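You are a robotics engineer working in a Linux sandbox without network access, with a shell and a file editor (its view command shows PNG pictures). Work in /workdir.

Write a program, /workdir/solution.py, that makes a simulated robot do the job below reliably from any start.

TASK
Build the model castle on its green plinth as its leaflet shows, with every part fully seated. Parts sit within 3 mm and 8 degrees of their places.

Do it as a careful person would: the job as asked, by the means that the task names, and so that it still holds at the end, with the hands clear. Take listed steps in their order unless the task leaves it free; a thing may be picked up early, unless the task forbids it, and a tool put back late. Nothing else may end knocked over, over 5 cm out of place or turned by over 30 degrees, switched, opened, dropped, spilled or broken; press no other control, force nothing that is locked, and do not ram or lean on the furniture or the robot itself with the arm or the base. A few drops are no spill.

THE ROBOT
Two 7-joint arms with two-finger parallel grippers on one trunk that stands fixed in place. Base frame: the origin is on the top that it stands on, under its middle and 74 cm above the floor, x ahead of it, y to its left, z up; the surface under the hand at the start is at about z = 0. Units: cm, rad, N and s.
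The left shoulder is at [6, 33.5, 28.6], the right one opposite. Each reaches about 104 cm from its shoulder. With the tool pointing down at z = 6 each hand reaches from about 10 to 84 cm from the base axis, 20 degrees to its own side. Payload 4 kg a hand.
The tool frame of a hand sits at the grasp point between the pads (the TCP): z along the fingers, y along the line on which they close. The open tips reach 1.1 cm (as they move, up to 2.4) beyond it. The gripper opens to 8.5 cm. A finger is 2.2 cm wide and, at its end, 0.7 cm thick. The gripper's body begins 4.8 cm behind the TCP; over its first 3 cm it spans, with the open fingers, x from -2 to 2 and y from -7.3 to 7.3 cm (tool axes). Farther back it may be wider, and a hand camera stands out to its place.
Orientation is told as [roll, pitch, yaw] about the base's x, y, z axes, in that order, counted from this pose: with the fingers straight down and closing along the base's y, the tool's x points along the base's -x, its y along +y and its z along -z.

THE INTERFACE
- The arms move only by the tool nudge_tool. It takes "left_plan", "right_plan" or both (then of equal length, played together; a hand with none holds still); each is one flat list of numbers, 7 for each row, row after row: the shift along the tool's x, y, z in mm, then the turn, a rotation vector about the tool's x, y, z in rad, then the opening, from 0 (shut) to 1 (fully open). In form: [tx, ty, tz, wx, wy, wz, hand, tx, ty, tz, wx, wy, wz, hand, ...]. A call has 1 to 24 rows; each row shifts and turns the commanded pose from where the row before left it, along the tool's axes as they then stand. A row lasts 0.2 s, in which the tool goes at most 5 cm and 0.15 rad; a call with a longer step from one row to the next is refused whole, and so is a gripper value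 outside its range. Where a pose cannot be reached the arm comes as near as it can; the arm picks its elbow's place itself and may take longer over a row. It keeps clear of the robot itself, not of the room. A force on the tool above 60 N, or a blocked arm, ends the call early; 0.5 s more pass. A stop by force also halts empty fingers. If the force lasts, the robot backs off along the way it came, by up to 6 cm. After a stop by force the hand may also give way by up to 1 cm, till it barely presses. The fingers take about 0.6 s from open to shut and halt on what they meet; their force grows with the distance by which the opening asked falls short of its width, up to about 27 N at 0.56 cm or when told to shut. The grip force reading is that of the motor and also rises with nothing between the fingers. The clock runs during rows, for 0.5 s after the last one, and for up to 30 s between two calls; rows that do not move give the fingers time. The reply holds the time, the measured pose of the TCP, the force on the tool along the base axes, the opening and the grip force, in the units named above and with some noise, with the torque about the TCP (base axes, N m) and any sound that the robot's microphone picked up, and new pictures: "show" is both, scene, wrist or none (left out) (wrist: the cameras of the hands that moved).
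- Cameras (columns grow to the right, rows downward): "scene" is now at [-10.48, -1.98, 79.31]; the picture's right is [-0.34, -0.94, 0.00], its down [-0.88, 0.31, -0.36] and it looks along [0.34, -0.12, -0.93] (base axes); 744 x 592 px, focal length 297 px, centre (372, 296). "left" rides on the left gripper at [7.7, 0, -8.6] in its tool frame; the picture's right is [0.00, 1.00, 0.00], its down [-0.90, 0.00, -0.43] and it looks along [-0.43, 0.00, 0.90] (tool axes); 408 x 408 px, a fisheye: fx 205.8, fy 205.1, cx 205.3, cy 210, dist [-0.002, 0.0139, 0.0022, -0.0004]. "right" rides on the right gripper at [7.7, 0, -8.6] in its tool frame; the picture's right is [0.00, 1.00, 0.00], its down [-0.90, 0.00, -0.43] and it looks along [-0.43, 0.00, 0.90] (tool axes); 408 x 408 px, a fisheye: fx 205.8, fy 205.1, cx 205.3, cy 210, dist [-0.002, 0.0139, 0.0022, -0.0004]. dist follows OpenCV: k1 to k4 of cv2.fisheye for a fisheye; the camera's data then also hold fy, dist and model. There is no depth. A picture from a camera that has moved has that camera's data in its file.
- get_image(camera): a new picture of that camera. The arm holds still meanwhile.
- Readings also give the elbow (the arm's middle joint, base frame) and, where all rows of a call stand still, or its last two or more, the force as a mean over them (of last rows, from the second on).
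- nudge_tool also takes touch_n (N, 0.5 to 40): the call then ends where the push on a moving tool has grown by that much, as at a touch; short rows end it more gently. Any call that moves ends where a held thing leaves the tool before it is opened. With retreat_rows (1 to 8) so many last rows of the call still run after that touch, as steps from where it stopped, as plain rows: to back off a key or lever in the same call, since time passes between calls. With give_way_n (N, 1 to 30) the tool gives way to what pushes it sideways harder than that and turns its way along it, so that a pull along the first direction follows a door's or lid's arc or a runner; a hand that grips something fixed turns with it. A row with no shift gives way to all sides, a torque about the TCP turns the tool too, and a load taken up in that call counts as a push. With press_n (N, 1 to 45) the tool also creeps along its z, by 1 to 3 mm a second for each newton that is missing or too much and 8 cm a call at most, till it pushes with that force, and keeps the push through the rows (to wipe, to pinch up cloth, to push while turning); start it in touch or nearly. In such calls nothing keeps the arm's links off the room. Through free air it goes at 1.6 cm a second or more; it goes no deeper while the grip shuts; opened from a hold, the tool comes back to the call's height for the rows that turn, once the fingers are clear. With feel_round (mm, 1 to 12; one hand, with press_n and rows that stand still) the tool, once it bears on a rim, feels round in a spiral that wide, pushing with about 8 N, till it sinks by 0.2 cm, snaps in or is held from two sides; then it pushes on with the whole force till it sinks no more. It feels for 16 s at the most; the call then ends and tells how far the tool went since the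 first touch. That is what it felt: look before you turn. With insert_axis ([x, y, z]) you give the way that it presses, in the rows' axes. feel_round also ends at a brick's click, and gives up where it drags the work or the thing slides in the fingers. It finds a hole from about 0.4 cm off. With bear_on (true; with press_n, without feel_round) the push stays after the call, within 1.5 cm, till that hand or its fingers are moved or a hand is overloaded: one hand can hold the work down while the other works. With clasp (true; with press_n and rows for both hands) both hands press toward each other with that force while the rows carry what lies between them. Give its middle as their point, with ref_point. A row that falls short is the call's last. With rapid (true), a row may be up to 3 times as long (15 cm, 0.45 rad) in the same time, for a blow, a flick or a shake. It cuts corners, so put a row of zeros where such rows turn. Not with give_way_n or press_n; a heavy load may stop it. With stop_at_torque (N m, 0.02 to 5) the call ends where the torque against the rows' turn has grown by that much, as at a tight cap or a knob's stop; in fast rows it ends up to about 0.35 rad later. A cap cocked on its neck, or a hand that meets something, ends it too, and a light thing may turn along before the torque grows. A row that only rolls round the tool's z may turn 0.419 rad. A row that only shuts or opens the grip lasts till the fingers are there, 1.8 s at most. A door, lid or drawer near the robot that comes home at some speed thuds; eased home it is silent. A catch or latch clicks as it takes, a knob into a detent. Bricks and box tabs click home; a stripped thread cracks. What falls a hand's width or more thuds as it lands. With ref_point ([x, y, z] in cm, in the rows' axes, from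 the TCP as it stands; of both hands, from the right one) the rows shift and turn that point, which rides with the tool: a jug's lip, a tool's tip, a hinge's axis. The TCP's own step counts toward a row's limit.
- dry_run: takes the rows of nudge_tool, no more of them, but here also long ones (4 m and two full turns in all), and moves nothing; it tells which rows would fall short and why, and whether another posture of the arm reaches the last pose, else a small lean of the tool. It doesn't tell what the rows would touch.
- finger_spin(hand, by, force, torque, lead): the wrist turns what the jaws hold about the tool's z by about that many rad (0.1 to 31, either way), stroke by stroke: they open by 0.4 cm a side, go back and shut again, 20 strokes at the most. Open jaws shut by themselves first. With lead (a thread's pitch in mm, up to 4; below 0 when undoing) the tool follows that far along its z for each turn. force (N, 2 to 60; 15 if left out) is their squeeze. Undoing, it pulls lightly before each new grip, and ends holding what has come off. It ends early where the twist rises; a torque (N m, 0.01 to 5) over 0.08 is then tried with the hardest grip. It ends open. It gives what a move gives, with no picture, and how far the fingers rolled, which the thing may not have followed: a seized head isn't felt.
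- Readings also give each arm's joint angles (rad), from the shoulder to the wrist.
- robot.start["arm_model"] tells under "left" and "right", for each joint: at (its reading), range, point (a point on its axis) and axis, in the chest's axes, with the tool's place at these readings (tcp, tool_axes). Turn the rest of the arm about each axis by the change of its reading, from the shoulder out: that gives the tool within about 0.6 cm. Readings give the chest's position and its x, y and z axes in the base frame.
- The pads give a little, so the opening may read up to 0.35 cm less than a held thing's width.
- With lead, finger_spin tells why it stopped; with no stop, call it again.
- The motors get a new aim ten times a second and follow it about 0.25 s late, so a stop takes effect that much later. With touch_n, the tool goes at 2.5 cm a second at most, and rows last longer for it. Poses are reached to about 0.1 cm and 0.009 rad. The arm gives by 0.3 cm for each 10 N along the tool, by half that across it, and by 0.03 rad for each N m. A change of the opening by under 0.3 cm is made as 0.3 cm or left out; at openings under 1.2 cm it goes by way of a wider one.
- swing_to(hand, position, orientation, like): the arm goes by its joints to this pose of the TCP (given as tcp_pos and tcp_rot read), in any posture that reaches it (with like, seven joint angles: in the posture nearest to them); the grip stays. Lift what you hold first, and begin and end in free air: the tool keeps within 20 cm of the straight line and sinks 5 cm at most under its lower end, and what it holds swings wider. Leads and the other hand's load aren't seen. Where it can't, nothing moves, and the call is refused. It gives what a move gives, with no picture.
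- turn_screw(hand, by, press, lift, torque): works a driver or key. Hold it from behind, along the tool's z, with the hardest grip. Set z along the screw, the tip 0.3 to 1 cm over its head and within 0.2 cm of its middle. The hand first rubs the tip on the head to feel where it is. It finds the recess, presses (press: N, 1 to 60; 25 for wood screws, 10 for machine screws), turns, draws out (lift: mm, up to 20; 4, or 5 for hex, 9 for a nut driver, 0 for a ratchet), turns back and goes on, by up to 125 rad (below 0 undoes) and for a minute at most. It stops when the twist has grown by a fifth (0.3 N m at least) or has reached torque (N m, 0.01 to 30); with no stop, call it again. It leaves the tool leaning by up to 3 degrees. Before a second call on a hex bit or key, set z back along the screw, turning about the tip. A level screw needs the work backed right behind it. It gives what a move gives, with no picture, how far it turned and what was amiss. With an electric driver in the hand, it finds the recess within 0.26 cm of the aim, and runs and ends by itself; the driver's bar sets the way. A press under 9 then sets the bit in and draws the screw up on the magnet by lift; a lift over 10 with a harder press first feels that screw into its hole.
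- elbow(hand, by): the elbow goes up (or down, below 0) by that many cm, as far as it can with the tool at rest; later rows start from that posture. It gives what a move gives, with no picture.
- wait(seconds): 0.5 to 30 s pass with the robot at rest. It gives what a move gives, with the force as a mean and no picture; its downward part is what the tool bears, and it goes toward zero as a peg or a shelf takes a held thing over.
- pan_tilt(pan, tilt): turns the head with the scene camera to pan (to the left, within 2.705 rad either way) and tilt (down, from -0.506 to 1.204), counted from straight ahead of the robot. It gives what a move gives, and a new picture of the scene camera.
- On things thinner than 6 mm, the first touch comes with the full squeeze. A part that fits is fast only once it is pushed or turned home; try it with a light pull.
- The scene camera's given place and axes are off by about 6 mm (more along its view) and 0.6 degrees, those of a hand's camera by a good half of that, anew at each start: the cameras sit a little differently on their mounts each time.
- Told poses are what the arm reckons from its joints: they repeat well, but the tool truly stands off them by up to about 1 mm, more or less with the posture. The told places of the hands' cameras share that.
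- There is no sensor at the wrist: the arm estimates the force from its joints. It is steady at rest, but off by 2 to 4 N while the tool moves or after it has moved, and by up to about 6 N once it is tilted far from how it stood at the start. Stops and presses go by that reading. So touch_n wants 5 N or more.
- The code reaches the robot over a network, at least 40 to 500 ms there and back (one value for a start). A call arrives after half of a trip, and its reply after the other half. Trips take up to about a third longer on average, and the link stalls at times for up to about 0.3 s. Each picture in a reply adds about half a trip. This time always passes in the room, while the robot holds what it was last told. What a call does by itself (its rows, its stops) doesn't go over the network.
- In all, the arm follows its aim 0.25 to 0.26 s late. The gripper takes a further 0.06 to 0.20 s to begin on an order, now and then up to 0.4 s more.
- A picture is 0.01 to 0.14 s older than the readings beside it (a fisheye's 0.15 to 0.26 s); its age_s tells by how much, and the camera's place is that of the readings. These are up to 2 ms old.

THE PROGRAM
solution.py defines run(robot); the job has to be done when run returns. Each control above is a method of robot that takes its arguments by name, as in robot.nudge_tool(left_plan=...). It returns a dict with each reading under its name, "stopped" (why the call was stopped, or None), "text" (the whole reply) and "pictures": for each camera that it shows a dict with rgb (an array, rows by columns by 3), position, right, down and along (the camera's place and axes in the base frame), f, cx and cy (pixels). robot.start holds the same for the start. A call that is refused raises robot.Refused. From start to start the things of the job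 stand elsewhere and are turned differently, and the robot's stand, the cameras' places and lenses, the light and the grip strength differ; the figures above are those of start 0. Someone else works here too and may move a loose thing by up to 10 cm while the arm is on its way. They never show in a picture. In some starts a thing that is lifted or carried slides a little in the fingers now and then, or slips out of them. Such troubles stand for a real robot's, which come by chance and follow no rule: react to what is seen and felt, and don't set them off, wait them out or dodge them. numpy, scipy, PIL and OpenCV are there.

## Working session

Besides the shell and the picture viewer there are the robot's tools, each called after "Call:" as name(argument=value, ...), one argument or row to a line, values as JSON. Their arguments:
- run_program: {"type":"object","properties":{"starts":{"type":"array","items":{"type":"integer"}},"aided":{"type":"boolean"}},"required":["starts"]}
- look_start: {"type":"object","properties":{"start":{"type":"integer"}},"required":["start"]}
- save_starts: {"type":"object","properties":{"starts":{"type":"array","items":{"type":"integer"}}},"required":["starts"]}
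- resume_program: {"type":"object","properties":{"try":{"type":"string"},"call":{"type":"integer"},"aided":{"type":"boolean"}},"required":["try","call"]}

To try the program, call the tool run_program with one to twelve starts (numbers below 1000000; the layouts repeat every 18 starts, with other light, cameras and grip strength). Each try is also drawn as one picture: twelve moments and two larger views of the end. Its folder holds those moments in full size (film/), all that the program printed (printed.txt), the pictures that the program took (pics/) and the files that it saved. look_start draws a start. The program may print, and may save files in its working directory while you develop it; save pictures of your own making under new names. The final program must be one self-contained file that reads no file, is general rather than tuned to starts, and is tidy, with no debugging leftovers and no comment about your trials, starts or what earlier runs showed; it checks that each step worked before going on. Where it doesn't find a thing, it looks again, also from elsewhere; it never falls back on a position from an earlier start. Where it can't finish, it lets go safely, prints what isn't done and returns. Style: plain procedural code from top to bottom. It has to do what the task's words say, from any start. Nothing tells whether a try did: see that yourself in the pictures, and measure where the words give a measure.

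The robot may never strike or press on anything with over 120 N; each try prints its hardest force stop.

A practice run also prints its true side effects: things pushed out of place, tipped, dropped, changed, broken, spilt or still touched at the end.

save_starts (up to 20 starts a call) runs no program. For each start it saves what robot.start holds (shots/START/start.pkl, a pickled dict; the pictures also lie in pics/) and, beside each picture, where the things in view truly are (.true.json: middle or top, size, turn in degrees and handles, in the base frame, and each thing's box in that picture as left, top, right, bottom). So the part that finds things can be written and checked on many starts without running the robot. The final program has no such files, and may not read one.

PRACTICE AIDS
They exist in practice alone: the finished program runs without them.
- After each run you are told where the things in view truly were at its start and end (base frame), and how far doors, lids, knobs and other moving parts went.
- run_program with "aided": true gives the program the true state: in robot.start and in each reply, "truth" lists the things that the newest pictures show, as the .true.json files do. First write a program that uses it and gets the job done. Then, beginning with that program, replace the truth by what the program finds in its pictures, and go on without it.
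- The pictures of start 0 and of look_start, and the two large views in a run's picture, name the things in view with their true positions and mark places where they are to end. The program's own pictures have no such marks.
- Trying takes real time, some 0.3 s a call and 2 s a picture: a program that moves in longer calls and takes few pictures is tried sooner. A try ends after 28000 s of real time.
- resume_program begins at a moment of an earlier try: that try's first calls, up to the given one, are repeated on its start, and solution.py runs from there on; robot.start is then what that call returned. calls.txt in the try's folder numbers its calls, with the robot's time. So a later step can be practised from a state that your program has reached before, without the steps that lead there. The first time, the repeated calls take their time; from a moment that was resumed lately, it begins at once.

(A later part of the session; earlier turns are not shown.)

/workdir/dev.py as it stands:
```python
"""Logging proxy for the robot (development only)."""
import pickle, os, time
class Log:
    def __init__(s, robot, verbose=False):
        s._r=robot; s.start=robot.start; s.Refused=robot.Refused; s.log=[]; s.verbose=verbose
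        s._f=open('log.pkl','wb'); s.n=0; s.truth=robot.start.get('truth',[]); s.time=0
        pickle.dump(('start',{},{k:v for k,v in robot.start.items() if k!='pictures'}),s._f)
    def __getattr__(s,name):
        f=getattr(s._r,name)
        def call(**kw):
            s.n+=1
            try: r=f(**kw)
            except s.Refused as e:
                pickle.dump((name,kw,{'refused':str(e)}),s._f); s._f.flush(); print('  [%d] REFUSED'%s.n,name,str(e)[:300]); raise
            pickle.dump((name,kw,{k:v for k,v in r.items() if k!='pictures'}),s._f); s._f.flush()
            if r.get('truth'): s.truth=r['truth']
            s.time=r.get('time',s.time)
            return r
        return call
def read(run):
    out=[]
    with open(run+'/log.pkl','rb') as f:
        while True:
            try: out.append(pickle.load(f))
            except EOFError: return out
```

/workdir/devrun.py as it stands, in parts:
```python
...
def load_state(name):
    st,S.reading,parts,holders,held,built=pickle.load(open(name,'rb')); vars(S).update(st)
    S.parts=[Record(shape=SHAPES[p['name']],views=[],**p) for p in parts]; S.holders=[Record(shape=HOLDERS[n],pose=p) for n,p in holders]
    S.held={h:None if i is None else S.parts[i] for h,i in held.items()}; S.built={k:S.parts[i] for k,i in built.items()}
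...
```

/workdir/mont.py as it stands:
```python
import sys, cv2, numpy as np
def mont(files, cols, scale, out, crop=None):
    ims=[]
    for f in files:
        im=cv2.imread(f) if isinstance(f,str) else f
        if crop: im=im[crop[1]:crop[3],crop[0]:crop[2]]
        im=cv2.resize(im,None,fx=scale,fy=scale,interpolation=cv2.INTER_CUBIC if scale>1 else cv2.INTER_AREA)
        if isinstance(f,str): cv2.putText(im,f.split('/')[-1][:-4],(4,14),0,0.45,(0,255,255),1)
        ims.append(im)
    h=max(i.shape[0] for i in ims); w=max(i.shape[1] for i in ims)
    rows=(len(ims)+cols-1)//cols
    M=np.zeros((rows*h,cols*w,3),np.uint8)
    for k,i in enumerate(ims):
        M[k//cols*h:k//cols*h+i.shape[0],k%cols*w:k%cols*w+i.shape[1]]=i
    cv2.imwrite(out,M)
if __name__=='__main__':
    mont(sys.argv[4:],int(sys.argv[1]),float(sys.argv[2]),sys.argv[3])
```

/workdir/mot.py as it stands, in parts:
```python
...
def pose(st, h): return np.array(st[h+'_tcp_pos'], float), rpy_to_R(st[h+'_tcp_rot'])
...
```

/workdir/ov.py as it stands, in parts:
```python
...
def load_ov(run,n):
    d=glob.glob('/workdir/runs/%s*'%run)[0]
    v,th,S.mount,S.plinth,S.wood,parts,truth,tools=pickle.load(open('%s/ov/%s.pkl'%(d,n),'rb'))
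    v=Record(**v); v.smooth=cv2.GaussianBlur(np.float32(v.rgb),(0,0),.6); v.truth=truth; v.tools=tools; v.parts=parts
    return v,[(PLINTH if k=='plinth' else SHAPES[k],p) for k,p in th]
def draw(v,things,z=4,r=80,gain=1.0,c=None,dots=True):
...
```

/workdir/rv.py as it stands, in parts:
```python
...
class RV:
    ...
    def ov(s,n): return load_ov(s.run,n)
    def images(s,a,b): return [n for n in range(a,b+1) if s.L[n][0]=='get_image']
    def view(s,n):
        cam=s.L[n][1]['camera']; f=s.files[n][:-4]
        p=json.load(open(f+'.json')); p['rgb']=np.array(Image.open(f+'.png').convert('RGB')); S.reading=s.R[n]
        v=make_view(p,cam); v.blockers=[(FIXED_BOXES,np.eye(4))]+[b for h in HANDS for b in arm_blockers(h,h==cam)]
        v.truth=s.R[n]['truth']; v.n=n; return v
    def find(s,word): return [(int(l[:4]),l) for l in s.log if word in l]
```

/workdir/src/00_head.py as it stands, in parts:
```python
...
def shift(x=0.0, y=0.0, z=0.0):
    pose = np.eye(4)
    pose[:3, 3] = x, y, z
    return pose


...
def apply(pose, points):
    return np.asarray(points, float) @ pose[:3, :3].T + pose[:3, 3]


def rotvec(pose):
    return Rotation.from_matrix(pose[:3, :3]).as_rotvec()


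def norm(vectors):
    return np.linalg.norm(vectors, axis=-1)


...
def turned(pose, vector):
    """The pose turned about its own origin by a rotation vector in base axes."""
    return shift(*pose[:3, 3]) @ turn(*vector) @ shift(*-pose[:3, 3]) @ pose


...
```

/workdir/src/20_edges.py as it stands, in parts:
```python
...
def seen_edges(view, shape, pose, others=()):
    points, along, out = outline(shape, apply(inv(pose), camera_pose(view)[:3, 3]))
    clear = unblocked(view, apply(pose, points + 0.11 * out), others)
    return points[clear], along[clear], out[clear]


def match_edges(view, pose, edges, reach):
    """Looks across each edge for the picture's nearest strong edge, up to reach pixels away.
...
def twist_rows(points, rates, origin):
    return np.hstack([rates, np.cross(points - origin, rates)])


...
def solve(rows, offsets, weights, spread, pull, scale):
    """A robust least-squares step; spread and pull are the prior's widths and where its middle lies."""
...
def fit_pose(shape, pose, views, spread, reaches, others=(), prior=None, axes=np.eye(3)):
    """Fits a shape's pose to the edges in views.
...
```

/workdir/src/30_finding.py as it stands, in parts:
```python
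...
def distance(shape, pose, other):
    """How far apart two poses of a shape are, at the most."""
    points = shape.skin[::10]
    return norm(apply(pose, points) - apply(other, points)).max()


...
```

```bash
cd /workdir && cat ov.py; grep -A60 "STEP 14" runs/021_start41/dbg.txt | sed -n '17,60p' | grep -v "elbow\|plinth\|base \|action" | cut -c1-150; echo; grep -A40 "STEP 14" runs/021_start39/dbg.txt | grep -v "elbow\|plinth\|base \|action" | head -16| cut -c1-150
```

```text
from devrun import *
import sys,glob,pickle
from mont import mont
def load_ov(run,n):
    d=glob.glob('/workdir/runs/%s*'%run)[0]
    v,th,S.mount,S.plinth,S.wood,parts,truth,tools=pickle.load(open('%s/ov/%s.pkl'%(d,n),'rb'))
    v=Record(**v); v.smooth=cv2.GaussianBlur(np.float32(v.rgb),(0,0),.6); v.truth=truth; v.tools=tools; v.parts=parts
    return v,[(PLINTH if k=='plinth' else SHAPES[k],p) for k,p in th]
def draw(v,things,z=4,r=80,gain=1.0,c=None,dots=True):
    c=apply(things[0][1],things[0][0].middle) if c is None else c
    u=project(v,c); o=np.round(u-r).astype(int)
    im=cv2.warpAffine(np.ascontiguousarray(v.rgb[:,:,::-1]),np.array([[z,0,(-o[0]+.5)*z-.5],[0,z,(-o[1]+.5)*z-.5]],float),(2*r*z,2*r*z),flags=cv2.INTER_CUBIC)
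    im=np.uint8(np.clip(255*(im/255*gain)**.8,0,255))
    for k,(sh,p) in enumerate(things if dots else []):
        e=seen_edges(v,sh,p)
        if len(e[0]):
          for q in project(v,apply(p,e[0])): cv2.circle(im,tuple(((q-o+.5)*z-.5).round().astype(int)),1,[(0,0,255),(0,255,255),(255,0,255)][k%3],-1)
    return im
if __name__=='__main__':
    run=sys.argv[1]; r=int(sys.argv[2]); ims=[]
    for n in sys.argv[3:]:
        v,th=load_ov(run,n); ims.append(draw(v,th,z=max(1,round(250/r)),r=r)); cv2.putText(ims[-1],n,(4,16),0,.6,(0,255,255),2)
    mont(ims,min(3,len(ims)),1,'v/ov.png')
 460 1200 | SLID 0.61 0.40 T[0.02 -0.09 0.09] yaw-0 tilt 0/1 T[0.06 0.20 0.25] yaw-0 tilt 1/1 <ov62>
 461 1206 | TROUBLE the left hand did not get there: no way
 465 1214 | hold flag 0.52 0.58 1.51 [-0.021 0.004 -0.005] T[0.04 0.19 0.16] yaw+0 tilt 0/0 <ov63>
 467 1229 | measured 0.58 0.11 T[-0.03 0.20 0.18] yaw+0 tilt 0/0 T[-0.04 0.23 0.28] yaw+0 tilt 1/0 <ov64>
 471 1240 | hold flag 0.44 0.47 0.32 [-0.050 -0.032 -0.001] T[-0.05 0.23 0.14] yaw+0 tilt 0/0 <ov65>
 473 1244 | touch 0 [0.00 -0.04 1.67] (-0.50 -0.30 -0.30) True T[-0.00 0.16 -1.52] yaw+1 tilt 0/0
 474 1248 | pressed 1.66 (-2.20 -2.90 14.50) T[-0.00 0.16 -1.42] yaw+1 tilt 0/0
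 476 1254 | TROUBLE the flag does not go in
 478 1255 | hold flag 0.47 0.47 1.20 [0.041 -0.008 0.002] T[0.02 0.29 0.03] yaw+0 tilt 0/0 <ov66>
 480 1267 | measured 0.57 0.23 T[0.02 0.25 0.03] yaw+0 tilt 0/0 T[0.02 0.26 0.26] yaw+0 tilt 1/0 <ov67>
 481 1271 | TROUBLE the left hand did not get there: no way
 485 1280 | hold flag 0.47 0.47 7.05 [0.005 -0.014 0.002] T[0.00 0.26 0.07] yaw+1 tilt 0/0 <ov68>
 487 1292 | measured 0.61 0.24 T[-0.00 0.26 0.05] yaw+1 tilt 0/0 T[0.01 0.31 0.27] yaw+1 tilt 1/0 <ov69>
 488 1297 | TROUBLE the left hand did not get there: no way
 492 1305 | hold flag 0.47 0.49 1.21 [0.003 -0.016 0.001] T[-0.02 0.24 0.08] yaw+0 tilt 1/0 <ov70>
 494 1320 | measured 0.61 0.20 T[0.00 0.23 0.07] yaw+0 tilt 1/0 T[-0.01 0.24 0.27] yaw+0 tilt 1/0 <ov71>
 498 1328 | hold flag 0.37 0.44 2.59 [-0.019 -0.011 -0.000] T[0.01 0.27 0.02] yaw+0 tilt 0/0 <ov72>
 500 1333 | touch 0 [-0.02 -0.03 1.50] (-0.20 -0.60 1.20) True T[0.03 0.16 -1.53] yaw-0 tilt 0/0
 501 1336 | pressed 1.49 (-1.80 -1.40 13.30) T[-0.07 0.16 -1.43] yaw-0 tilt 0/0
 503 1341 | TROUBLE the flag does not go in

 574 1433 | STEP 14 flag
 584 1454 | recheck flag 0.69 0.84 0.42 [0.038 -0.006 -0.001] T[-0.06 0.17 0.04] yaw-2 tilt 3/2
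 584 1457 | inspected flag 3 0.83 0.40 [0.004 0.005 0.001] T[-0.05 0.17 0.04] yaw-0 tilt 3/2
 584 1457 | pick right place 0.50 0.23 0.60 0.00 0.05
 588 1462 | before grip 0.37 1.35 [-0.008 0.019 -0.000] T[-0.06 0.19 0.04] yaw-2 tilt 3/2 <ov76>
 591 1467 | closed 0.04 False 0.48 0.50 (1.40 -1.00 1.30)
 594 1474 | hold flag 0.34 0.39 0.53 [-0.020 0.012 0.002] T[-0.07 0.01 0.05] yaw+1 tilt 0/1 <ov77>
 596 1485 | SLID 0.48 0.57 T[-0.10 0.02 0.03] yaw+1 tilt 0/1 T[-0.08 0.28 0.19] yaw+1 tilt 7/1 <ov78>
 597 1490 | TROUBLE the flag has slid in the right hand
 599 1492 | hold flag 0.30 0.38 3.84 [-0.029 0.027 0.000] T[-0.01 0.28 0.20] yaw+1 tilt 0/6 <ov79>
 601 1501 | SLID 0.48 0.34 T[-0.04 0.31 0.20] yaw+1 tilt 0/6 T[-0.01 0.15 0.22] yaw+1 tilt 4/6 <ov80>
 605 1509 | hold flag 0.41 0.42 0.13 [0.001 0.022 -0.002] T[0.01 0.11 0.21] yaw+1 tilt 0/3 <ov81>
 607 1517 | touch 0 [0.01 -0.00 0.28] (0.90 -0.50 2.70) True T[-0.02 0.14 -0.03] yaw+1 tilt 0/3
 608 1520 | pressed 0.26 (-0.60 -2.40 12.50) T[-0.02 0.14 -0.03] yaw+1 tilt 0/3
 610 1528 | TROUBLE the flag does not go in
 612 1530 | hold flag 0.41 0.43 0.14 [-0.047 0.001 0.002] T[-0.04 0.12 0.26] yaw+1 tilt 0/3 <ov82>
```

```bash
cd /workdir && cat slides.py; python3 slides.py 021 2>&1 | cut -c1-200 | head -40; grep -h "SLID\|measured" runs/02[01]_*/dbg.txt | cut -c1-130 | head -50
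```

```text
import dev,sys,glob,numpy as np
from scipy.spatial.transform import Rotation as R
for d in sorted(sum((glob.glob('runs/%s*'%a) for a in sys.argv[1:]),[])):
    L=dev.read(d); prev={}; touched={}; last={}
    for n,(name,kw,r) in enumerate(L):
        if 'refused' in r: continue
        last.update(r); r={**last,'stopped':r.get('stopped'),'truth':r.get('truth')}
        for h in('left','right'):
            if kw.get(h+'_plan') and ('touch_n' in kw or 'press_n' in kw): touched[h]=True
            if kw.get(h+'_plan') and kw[h+'_plan'][6]>0.01: prev.pop(h,None)
            if 'left the tool' in (r.get('stopped') or '') and h in r['stopped']: print(d[5:],n,h,'SLIP',r[h+'_grip_width'],r[h+'_finger_force'],r['stopped'][:22], len(kw[h+'_plan'])//7); prev.pop(h,None)
            if name!='get_image' or not r.get('truth') or r[h+'_finger_force']<5: continue
            M=R.from_euler('xyz',r[h+'_tcp_rot']).as_matrix()@np.diag([-1,1,-1]); p=np.array(r[h+'_tcp_pos'])
            t=min(r['truth'],key=lambda t:np.linalg.norm(t['centre']-p))
            if np.linalg.norm(t['centre']-p)>9: continue
            c=(t['centre']-p)@M
            if h in prev and prev[h][0]==t['name'] and np.linalg.norm(c-prev[h][1])>.22 and not touched.get(h):
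                print(d[5:],n,h,t['name'],(c-prev[h][1]).round(2),'tilt',prev[h][2],t['tilt'],'tool',round(np.degrees(np.arccos(-M[2,2]))),round(prev[h][3]))
            prev[h]=(t['name'],c,t['tilt'],np.degrees(np.arccos(-M[2,2]))); touched[h]=False
021_start38 239 left SLIP 0.0 20.7 stopped in row 20 (lef 24
021_start38 339 left SLIP 0.0 20.0 stopped in row 3 (left 3
021_start38 341 left SLIP 0.0 23.9 stopped in row 3 (left 10
Traceback (most recent call last):
  File "/workdir/slides.py", line 11, in <module>
    if 'left the tool' in (r.get('stopped') or '') and h in r['stopped']: print(d[5:],n,h,'SLIP',r[h+'_grip_width'],r[h+'_finger_force'],r['stopped'][:22], len(kw[h+'_plan'])//7); prev.pop(h,None)
                                                                                                                                                                ~~^^^^^^^^^^^
KeyError: 'left_plan'
  54  259 | measured 0.56 0.18 T[-0.09 0.05 0.04] yaw-0 tilt 37/37 T[-0.09 0.09 0.13] yaw+0 tilt 40/37 <ov6>
 145  458 | measured 0.60 0.08 T[0.07 0.06 -0.03] yaw-0 tilt 0/0 T[0.03 0.07 -0.01] yaw-0 tilt 0/0 <ov23>
 145  517 | measured 0.60 0.05 T[0.01 0.04 -0.03] yaw+0 tilt 0/1 T[-0.01 0.03 0.00] yaw-0 tilt 0/1 <ov22>
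 175  602 | measured 0.58 0.14 T[-0.05 -0.16 -0.02] yaw-0 tilt 0/1 T[0.00 -0.12 0.07] yaw-1 tilt 0/1 <ov27>
  51  265 | measured 0.59 0.12 T[0.01 -0.08 0.09] yaw+0 tilt 45/45 T[-0.05 0.02 0.11] yaw+0 tilt 45/45 <ov6>
 113  422 | measured 0.62 0.07 T[0.00 -0.06 -0.05] yaw+0 tilt 38/38 T[-0.04 -0.02 -0.03] yaw+0 tilt 37/38 <ov16>
 150  486 | measured 0.55 0.20 T[0.05 -0.03 -0.04] yaw-0 tilt 0/0 T[0.05 0.13 0.07] yaw-0 tilt 0/0 <ov23>
 261  780 | SLID 0.47 0.29 T[-0.05 0.12 0.13] yaw+0 tilt 60/60 T[-0.05 0.24 -0.04] yaw+0 tilt 62/60 <ov39>
 182  505 | measured 0.58 0.18 T[-0.03 -0.10 0.04] yaw+0 tilt 0/0 T[0.04 0.03 0.05] yaw-0 tilt 1/0 <ov24>
 309  813 | SLID 0.33 1.66 T[-1.00 -0.85 2.71] yaw+0 tilt 0/7 T[-0.76 -0.67 1.39] yaw+0 tilt 6/7 <ov44>
 321  848 | SLID 0.42 0.99 T[-0.61 -0.63 1.50] yaw+0 tilt 0/13 T[-0.35 -0.35 0.74] yaw+0 tilt 3/13 <ov47>
 326  863 | SLID 0.50 1.14 T[-0.39 -0.31 0.80] yaw+0 tilt 0/11 T[-0.12 0.02 0.22] yaw+0 tilt 10/11 <ov49>
 332  877 | measured 0.57 0.14 T[-0.10 -0.05 0.14] yaw+0 tilt 0/2 T[-0.05 0.01 0.02] yaw+0 tilt 0/2 <ov51>
 540 1440 | SLID 0.47 0.42 T[-0.19 -0.03 -0.02] yaw+0 tilt 0/2 T[0.14 0.04 0.05] yaw+0 tilt 3/2 <ov81>
 556 1495 | measured 0.50 0.23 T[0.10 0.04 0.19] yaw+0 tilt 0/0 T[0.16 0.04 -0.03] yaw+0 tilt 0/0 <ov84>
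 651 1764 | measured 0.49 0.17 T[0.20 -0.00 -0.03] yaw+0 tilt 0/1 T[0.12 0.07 0.06] yaw+0 tilt 0/1 <ov91>
 711 1915 | SLID 0.39 0.61 T[0.17 -0.08 0.07] yaw+9 tilt 0/2 T[0.14 0.19 0.13] yaw+9 tilt 7/2 <ov99>
  57  202 | measured 0.55 0.19 T[-0.09 0.07 0.02] yaw+0 tilt 38/38 T[-0.07 0.07 0.12] yaw+0 tilt 40/38 <ov6>
  99  306 | measured 0.56 0.16 T[-0.02 0.08 0.09] yaw-0 tilt 45/45 T[-0.06 0.16 0.02] yaw+0 tilt 45/45 <ov12>
 122  373 | measured 0.53 0.25 T[-0.08 0.11 0.15] yaw-0 tilt 0/2 T[-0.09 0.10 0.07] yaw+0 tilt 2/2 <ov17>
 154  457 | measured 0.57 0.07 T[-0.07 0.09 0.01] yaw-0 tilt 38/38 T[-0.09 0.14 0.01] yaw-0 tilt 38/38 <ov21>
 230  610 | measured 0.48 0.16 T[-0.05 -0.05 -0.03] yaw-0 tilt 0/1 T[-0.04 0.03 -0.11] yaw-0 tilt 1/1 <ov33>
 263  704 | SLID 0.48 0.32 T[-0.02 0.08 -0.09] yaw-0 tilt 37/37 T[-0.00 -0.03 0.00] yaw+0 tilt 32/37 <ov37>
 596 1485 | SLID 0.48 0.57 T[-0.10 0.02 0.03] yaw+1 tilt 0/1 T[-0.08 0.28 0.19] yaw+1 tilt 7/1 <ov78>
 601 1501 | SLID 0.48 0.34 T[-0.04 0.31 0.20] yaw+1 tilt 0/6 T[-0.01 0.15 0.22] yaw+1 tilt 4/6 <ov80>
 614 1540 | measured 0.46 0.04 T[-0.05 0.14 0.24] yaw+1 tilt 0/3 T[-0.04 0.13 0.27] yaw+1 tilt 1/3 <ov83>
 175  516 | measured 0.52 0.13 T[0.01 -0.10 -0.05] yaw-0 tilt 0/1 T[0.01 -0.03 0.02] yaw-1 tilt 1/1 <ov24>
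 460 1200 | SLID 0.61 0.40 T[0.02 -0.09 0.09] yaw-0 tilt 0/1 T[0.06 0.20 0.25] yaw-0 tilt 1/1 <ov62>
 467 1229 | measured 0.58 0.11 T[-0.03 0.20 0.18] yaw+0 tilt 0/0 T[-0.04 0.23 0.28] yaw+0 tilt 1/0 <ov64>
 480 1267 | measured 0.57 0.23 T[0.02 0.25 0.03] yaw+0 tilt 0/0 T[0.02 0.26 0.26] yaw+0 tilt 1/0 <ov67>
 487 1292 | measured 0.61 0.24 T[-0.00 0.26 0.05] yaw+1 tilt 0/0 T[0.01 0.31 0.27] yaw+1 tilt 1/0 <ov69>
 494 1320 | measured 0.61 0.20 T[0.00 0.23 0.07] yaw+0 tilt 1/0 T[-0.01 0.24 0.27] yaw+0 tilt 1/0 <ov71>
 507 1355 | measured 0.62 0.23 T[0.03 0.25 0.06] yaw+0 tilt 0/0 T[0.02 0.21 0.30] yaw+0 tilt 1/0 <ov74>
 514 1382 | measured 0.57 0.18 T[0.07 0.21 0.10] yaw+0 tilt 0/0 T[0.04 0.22 0.27] yaw+0 tilt 1/0 <ov76>
 527 1422 | SLID 0.61 0.29 T[0.04 0.21 -0.00] yaw+1 tilt 0/0 T[0.06 0.13 0.27] yaw+1 tilt 2/0 <ov79>
 540 1464 | SLID 0.62 0.85 T[0.01 0.13 0.32] yaw+1 tilt 0/2 T[0.03 0.71 0.92] yaw+0 tilt 1/2 <ov82>
  26  153 | SLID 0.59 1.35 T[-0.06 -0.05 0.95] yaw-0 tilt 0/8 T[-0.07 0.03 0.05] yaw-1 tilt 8/8 <ov3>
  95  306 | measured 0.60 0.13 T[0.03 -0.06 0.01] yaw-0 tilt 45/45 T[-0.02 0.04 0.06] yaw+0 tilt 45/45 <ov9>
 161  465 | measured 0.54 0.09 T[0.02 0.06 0.03] yaw-0 tilt 37/37 T[-0.05 0.05 0.01] yaw-0 tilt 37/37 <ov19>
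 225  589 | SLID 0.58 0.25 T[-0.01 -0.09 0.00] yaw-0 tilt 0/0 T[-0.09 0.03 0.17] yaw+0 tilt 0/0 <ov30>
 261  691 | SLID 0.54 0.49 T[0.21 -0.02 0.24] yaw+0 tilt 0/7 T[-0.00 0.08 0.15] yaw+0 tilt 7/7 <ov35>
 353  918 | TROUBLE the right hand did not get there: stopped in row 21 (right hand): the arm was blocked (upper arm on something 
 356  930 | TROUBLE the right hand did not get there: stopped in row 11 (right hand): the arm was blocked (upper arm on something 
 363  951 | SLID 0.50 0.26 T[0.01 -0.04 0.12] yaw+0 tilt 70/70 T[-0.09 0.08 -0.05] yaw+0 tilt 69/70 <ov48>
 178  366 | measured 0.63 0.14 T[0.02 0.01 0.04] yaw+0 tilt 45/45 T[0.03 0.06 -0.06] yaw+0 tilt 44/45 <ov6>
 304  637 | measured 0.47 0.25 T[-0.09 -0.08 0.01] yaw-0 tilt 0/1 T[-0.04 0.07 0.15] yaw-0 tilt 1/1 <ov25>
 578 1330 | SLID 0.46 0.35 T[0.01 -0.05 0.15] yaw+1 tilt 0/1 T[0.04 0.14 0.21] yaw+1 tilt 3/1 <ov64>
 226  457 | measured 0.58 0.23 T[-0.00 0.04 0.02] yaw-34 tilt 75/75 T[0.12 -0.02 0.01] yaw-34 tilt 75/75 <ov14>
 300  595 | measured 0.63 0.07 T[0.01 0.07 0.05] yaw+0 tilt 0/0 T[0.03 0.10 0.06] yaw-0 tilt 0/0 <ov25>
 336  705 | measured 0.52 0.19 T[0.04 -0.08 0.15] yaw+1 tilt 38/37 T[0.02 -0.05 0.13] yaw+1 tilt 33/37 <ov29>
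```

```bash
cd /workdir && sed -i "s/len(kw\[h+'_plan'\])\/\/7/name/" slides.py && python3 slides.py 021 2>&1 | cut -c1-150; cat > t8.py <<'E'
from rv import *
import re
np.set_printoptions(precision=2,suppress=True,linewidth=200)
def align(view,things,spread=(0.15,0.15,0.15,0.006,0.006,0.006)):
    told=view.told
    for k,reach in enumerate((6,4,3,2)):
        if k%2==0: edges=[seen_edges(view,sh,p,[t for t in things+extra if t[1] is not p]) for sh,p in things]
        points,rates,offsets,weights=(np.concatenate(a) for a in zip(*[match_edges(view,p,e,reach) for (sh,p),e in zip(things,edges) if len(e[0])]))
        eye=view.told[:3,3]; pull=np.r_[told[:3,3]-eye,rotvec(told@inv(view.told))]
        step=solve(-twist_rows(points,rates,eye),offsets,weights,spread,pull,max(reach/3,.7))[0]
        view.told=shift(*step[:3])@turned(view.told,step[3:])
cases=[]
for run in sys.argv[1:]:
    R=RV(run)
    for n,l in R.find('measured')+R.find('SLID'):
        k=int(re.search(r'<ov(\d+)>',l).group(1)); v,th=R.ov(k); sh,p0=th[0]
        name=next(a for a,b in SHAPES.items() if b is sh); hand=OTHER[v.camera]
        if abs(p0[2,2])<.95 or R.L[n][0]!='get_image': continue
        own=[m for m in R.images(n-9,n) if R.L[m][1]['camera']==hand][-1]
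        a=R.view(own); at=v.tools[hand][0]
        built=[(SHAPES[a_],q) for a_,q in v.parts if q is not None and (abs(apply(inv(S.plinth),q[:3,3])[:2])<(11,7)).all() and norm(q[:3,3]-p0[:3,3])>.01]
        part=Record(shape=sh,name=name); extra=[(sh,p0)]; out=[]
        for mode in 'npc':
            b=R.view(n); t=time.time()
            if mode=='p': b.told=v.told
            if mode=='c': align(b,[(PLINTH,S.plinth)]+built)
            t=time.time()-t
            f=fit_pose(sh,th[1][1],[a,b],*LOOSE_HOLD,built,prior=p0,axes=at[:3,:3])
            T=min([t_ for t_ in v.truth if TRUE.get(t_['name'])==name],key=lambda t_:norm(t_['centre']-p0[:3,3]))
            out.append('%s d%.2f %s s%.2f'%(mode,distance(sh,f.pose,p0),((f.pose-p0)[:3,3]).round(2),f.support))
        print(run[4:],n,name[:6],' | '.join(out),'%.1fs'%t,flush=True)
E
(python3 t8.py 021_start38 021_start39 021_start45 020_start40 > /tmp/a.txt 2>&1 & python3 t8.py 021_start41 021_start43 021_start46 020_start44 > /tmp/b.txt 2>&1; wait); cat /tmp/a.txt /tmp/b.txt | sed 's/start//' | cut -c1-170
```

```text
021_start38 239 left SLIP 0.0 20.7 stopped in row 20 (lef nudge_tool
021_start38 339 left SLIP 0.0 20.0 stopped in row 3 (left nudge_tool
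021_start38 341 left SLIP 0.0 23.9 stopped in row 3 (left nudge_tool
021_start39 532 left SLIP 5.04 0.1 stopped in row 20 (rig nudge_tool
021_start39 532 right SLIP 0.0 11.4 stopped in row 20 (rig nudge_tool
021_start43 56 left SLIP 3.2 2.7 stopped in row 5 (left nudge_tool
021_start46 593 left SLIP 5.45 0.1 stopped in row 5 (righ nudge_tool
021_start46 593 right SLIP 0.0 28.1 stopped in row 5 (righ nudge_tool
38 182 portcu n d0.27 [0.05 0.25 0.03] s0.58 | p d0.17 [0.05 0.15 0.01] s0.59 | c d0.23 [0.05 0.18 0.12] s0.59 0.1s
38 332 tower  n d0.26 [ 0.11  0.11 -0.19] s0.52 | p d0.13 [ 0.03  0.04 -0.1 ] s0.56 | c d0.14 [ 0.03  0.04 -0.11] s0.56 0.1s
38 556 battle n d0.14 [-0.06  0.01 -0.08] s0.43 | p d0.23 [ 0.05  0.   -0.22] s0.50 | c d0.18 [ 0.    0.   -0.16] s0.49 0.2s
38 651 battle n d0.34 [-0.19  0.07  0.24] s0.43 | p d0.14 [-0.07  0.07  0.08] s0.48 | c d0.15 [-0.07  0.07  0.08] s0.48 0.2s
38 309 tower  n d1.53 [ 0.37  0.29 -1.2 ] s0.31 | p d1.65 [ 0.42  0.34 -1.3 ] s0.33 | c d1.64 [ 0.41  0.34 -1.29] s0.33 0.1s
38 321 tower  n d1.00 [ 0.19  0.19 -0.77] s0.40 | p d0.97 [ 0.17  0.18 -0.75] s0.41 | c d0.95 [ 0.16  0.17 -0.73] s0.42 0.1s
38 326 tower  n d1.39 [ 0.07  0.09 -0.73] s0.48 | p d1.23 [ 0.03  0.06 -0.61] s0.51 | c d1.21 [ 0.03  0.06 -0.6 ] s0.51 0.1s
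38 540 battle n d0.46 [0.18 0.06 0.25] s0.42 | p d0.42 [0.26 0.07 0.07] s0.47 | c d0.42 [0.26 0.07 0.07] s0.47 0.2s
38 711 flag n d0.59 [-0.03  0.08 -0.05] s0.37 | p d0.55 [-0.02 -0.07 -0.09] s0.38 | c d0.53 [-0.02 -0.13 -0.04] s0.36 0.2s
39 122 long w n d0.30 [-0.02 -0.06 -0.13] s0.59 | p d0.26 [-0.03 -0.06 -0.08] s0.52 | c d0.25 [-0.03 -0.06 -0.07] s0.53 0.0s
39 230 portcu n d0.30 [-0.01  0.26 -0.13] s0.49 | p d0.15 [-0.01  0.12 -0.08] s0.48 | c d0.19 [-0.01  0.18  0.05] s0.49 0.1s
39 614 flag n d0.17 [ 0.01  0.17 -0.01] s0.47 | p d0.03 [ 0.01 -0.03  0.01] s0.46 | c d0.11 [0.01 0.09 0.07] s0.45 0.2s
39 596 flag n d0.57 [ 0.01 -0.04 -0.04] s0.45 | p d0.54 [ 0.01 -0.07  0.03] s0.47 | c d0.72 [0.01 0.08 0.13] s0.43 0.2s
39 601 flag n d0.28 [0.03 0.13 0.15] s0.45 | p d0.29 [0.03 0.01 0.08] s0.47 | c d0.29 [0.03 0.12 0.13] s0.48 0.2s
45 304 portcu n d0.17 [ 0.06 -0.05  0.12] s0.47 | p d0.26 [0.06 0.11 0.13] s0.47 | c d0.19 [0.06 0.1  0.05] s0.46 0.1s
45 578 flag n d0.06 [0.02 0.05 0.03] s0.45 | p d0.36 [0.02 0.33 0.15] s0.42 | c d0.27 [0.02 0.25 0.09] s0.45 0.2s
40 145 portcu n d0.11 [-0.05 -0.01 -0.09] s0.63 | p d0.09 [-0.05  0.04  0.04] s0.60 | c d0.19 [-0.05  0.11  0.14] s0.62 0.1s
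41 175 portcu n d0.16 [-0.03  0.16  0.01] s0.53 | p d0.13 [-0.03  0.1   0.08] s0.52 | c d0.13 [-0.03  0.08  0.09] s0.53 0.1s
41 467 flag n d0.22 [-0.02 -0.22  0.01] s0.61 | p d0.10 [-0.02 -0.01  0.08] s0.58 | c d0.23 [-0.02 -0.21  0.08] s0.63 0.2s
41 480 flag n d0.22 [-0.   -0.16  0.16] s0.59 | p d0.22 [-0.01  0.    0.22] s0.58 | c d0.30 [-0.   -0.2   0.23] s0.62 0.2s
41 487 flag n d0.24 [ 0.   -0.19  0.15] s0.63 | p d0.25 [0.01 0.07 0.24] s0.61 | c d0.28 [ 0.   -0.15  0.23] s0.63 0.2s
41 494 flag n d0.25 [-0.01 -0.22  0.11] s0.62 | p d0.21 [-0.01 -0.01  0.2 ] s0.62 | c d0.28 [-0.01 -0.18  0.22] s0.65 0.2s
41 507 flag n d0.28 [-0.02 -0.24  0.14] s0.64 | p d0.23 [-0.01 -0.08  0.22] s0.62 | c d0.33 [-0.02 -0.24  0.23] s0.67 0.2s
41 514 flag n d0.24 [-0.02 -0.23  0.07] s0.59 | p d0.17 [-0.02 -0.03  0.16] s0.57 | c d0.28 [-0.02 -0.22  0.18] s0.61 0.2s
Traceback (most recent call last):
  File "/workdir/t8.py", line 19, in <module>
    own=[m for m in R.images(n-9,n) if R.L[m][1]['camera']==hand][-1]
        ~~~~~~~~~~~~~~~~~~~~~~~~~~~~~~~~~~~~~~~~~~~~~~~~~~~~~~~~~^^^^
IndexError: list index out of range
```

```bash
cd /workdir && cat > t9.py <<'E'
from rv import *
ims=[]
for run,k in (('021_start38',99),('021_start39',78),('021_start41',62),('021_start45',64),('021_start38',24),('021_start38',81)):
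    v,th=load_ov(run,k); ims.append(draw(v,th,z=5,r=50,gain=1.3))
mont(ims,3,1,'v/a.png')
E
python3 t9.py
```

```text
(no output)
```

View /workdir/v/a.png

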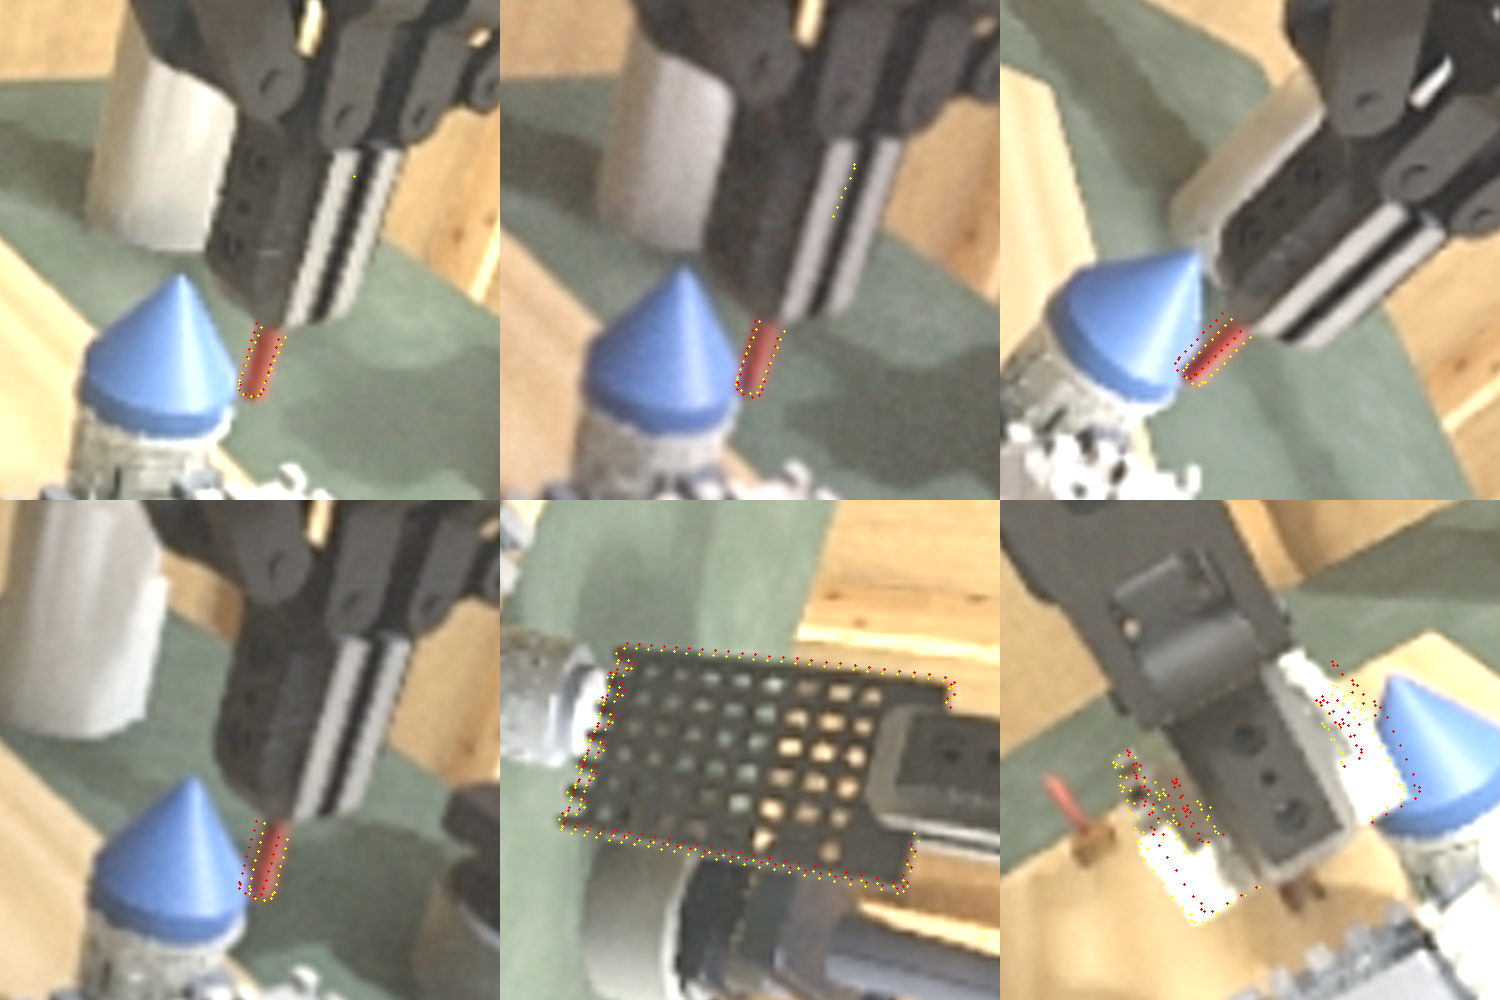

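```bash
cd /workdir && cat > t9.py <<'E'
from rv import *
ims=[]
for run,k in (('021_start38',98),('021_start39',77),('021_start41',61)):
    v,th=load_ov(run,k); ims.append(draw(v,th[:1],z=4,r=62,gain=1.3))
for run in ('021_start41','021_start46'):
    R=RV(run); R.ov(1); n,l=R.find('inspected flag')[-1]; print(l[:140]); print([l[:150] for n_,l in R.find('search')][-1])
    f=sorted(glob.glob(R.d+'/state*.pkl'),key=os.path.getmtime)[-1]; load_state(f); p=[p for p in S.parts if p.name=='flag'][0]; print(f,p.pose.round(2)[:3].tolist())
    for m in R.images(n-9,n)[-2:][:2 if '46' in run else 1]: ims.append(draw(R.view(m),[(p.shape,p.pose)],z=8,r=31,gain=1.2))
mont(ims,3,1,'v/a.png')
E
python3 t9.py
```

```text
 662 1720 | inspected flag 3 1.03 0.71 [-0.017 -0.006 0.000] T[-0.07 -0.09 -0.05] yaw-0 tilt 90/90
 567 1527 | search 1 ((flag 0.95 [33.21 18.22 1.01] T[-0.09 -0.08 -0.09] yaw+0 tilt 90/90))
/workdir/runs/021_start41/state662.pkl [[0.46, 0.04, 0.89, 30.44], [0.88, 0.08, -0.46, 18.59], [-0.09, 1.0, 0.0, 1.13]]
 802 1782 | inspected flag 3 1.02 0.70 [0.012 -0.030 -0.000] T[0.03 0.05 -0.05] yaw-0 tilt 90/90
 617 1346 | search 1 ((flag 0.97 [42.07 -33.34 0.94] T[0.07 0.06 -0.16] yaw-0 tilt 90/90))
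/workdir/runs/021_start46/state802.pkl [[0.92, -0.08, 0.38, 40.14], [-0.38, 0.03, 0.92, -35.44], [-0.09, -1.0, -0.0, 1.13]]
```

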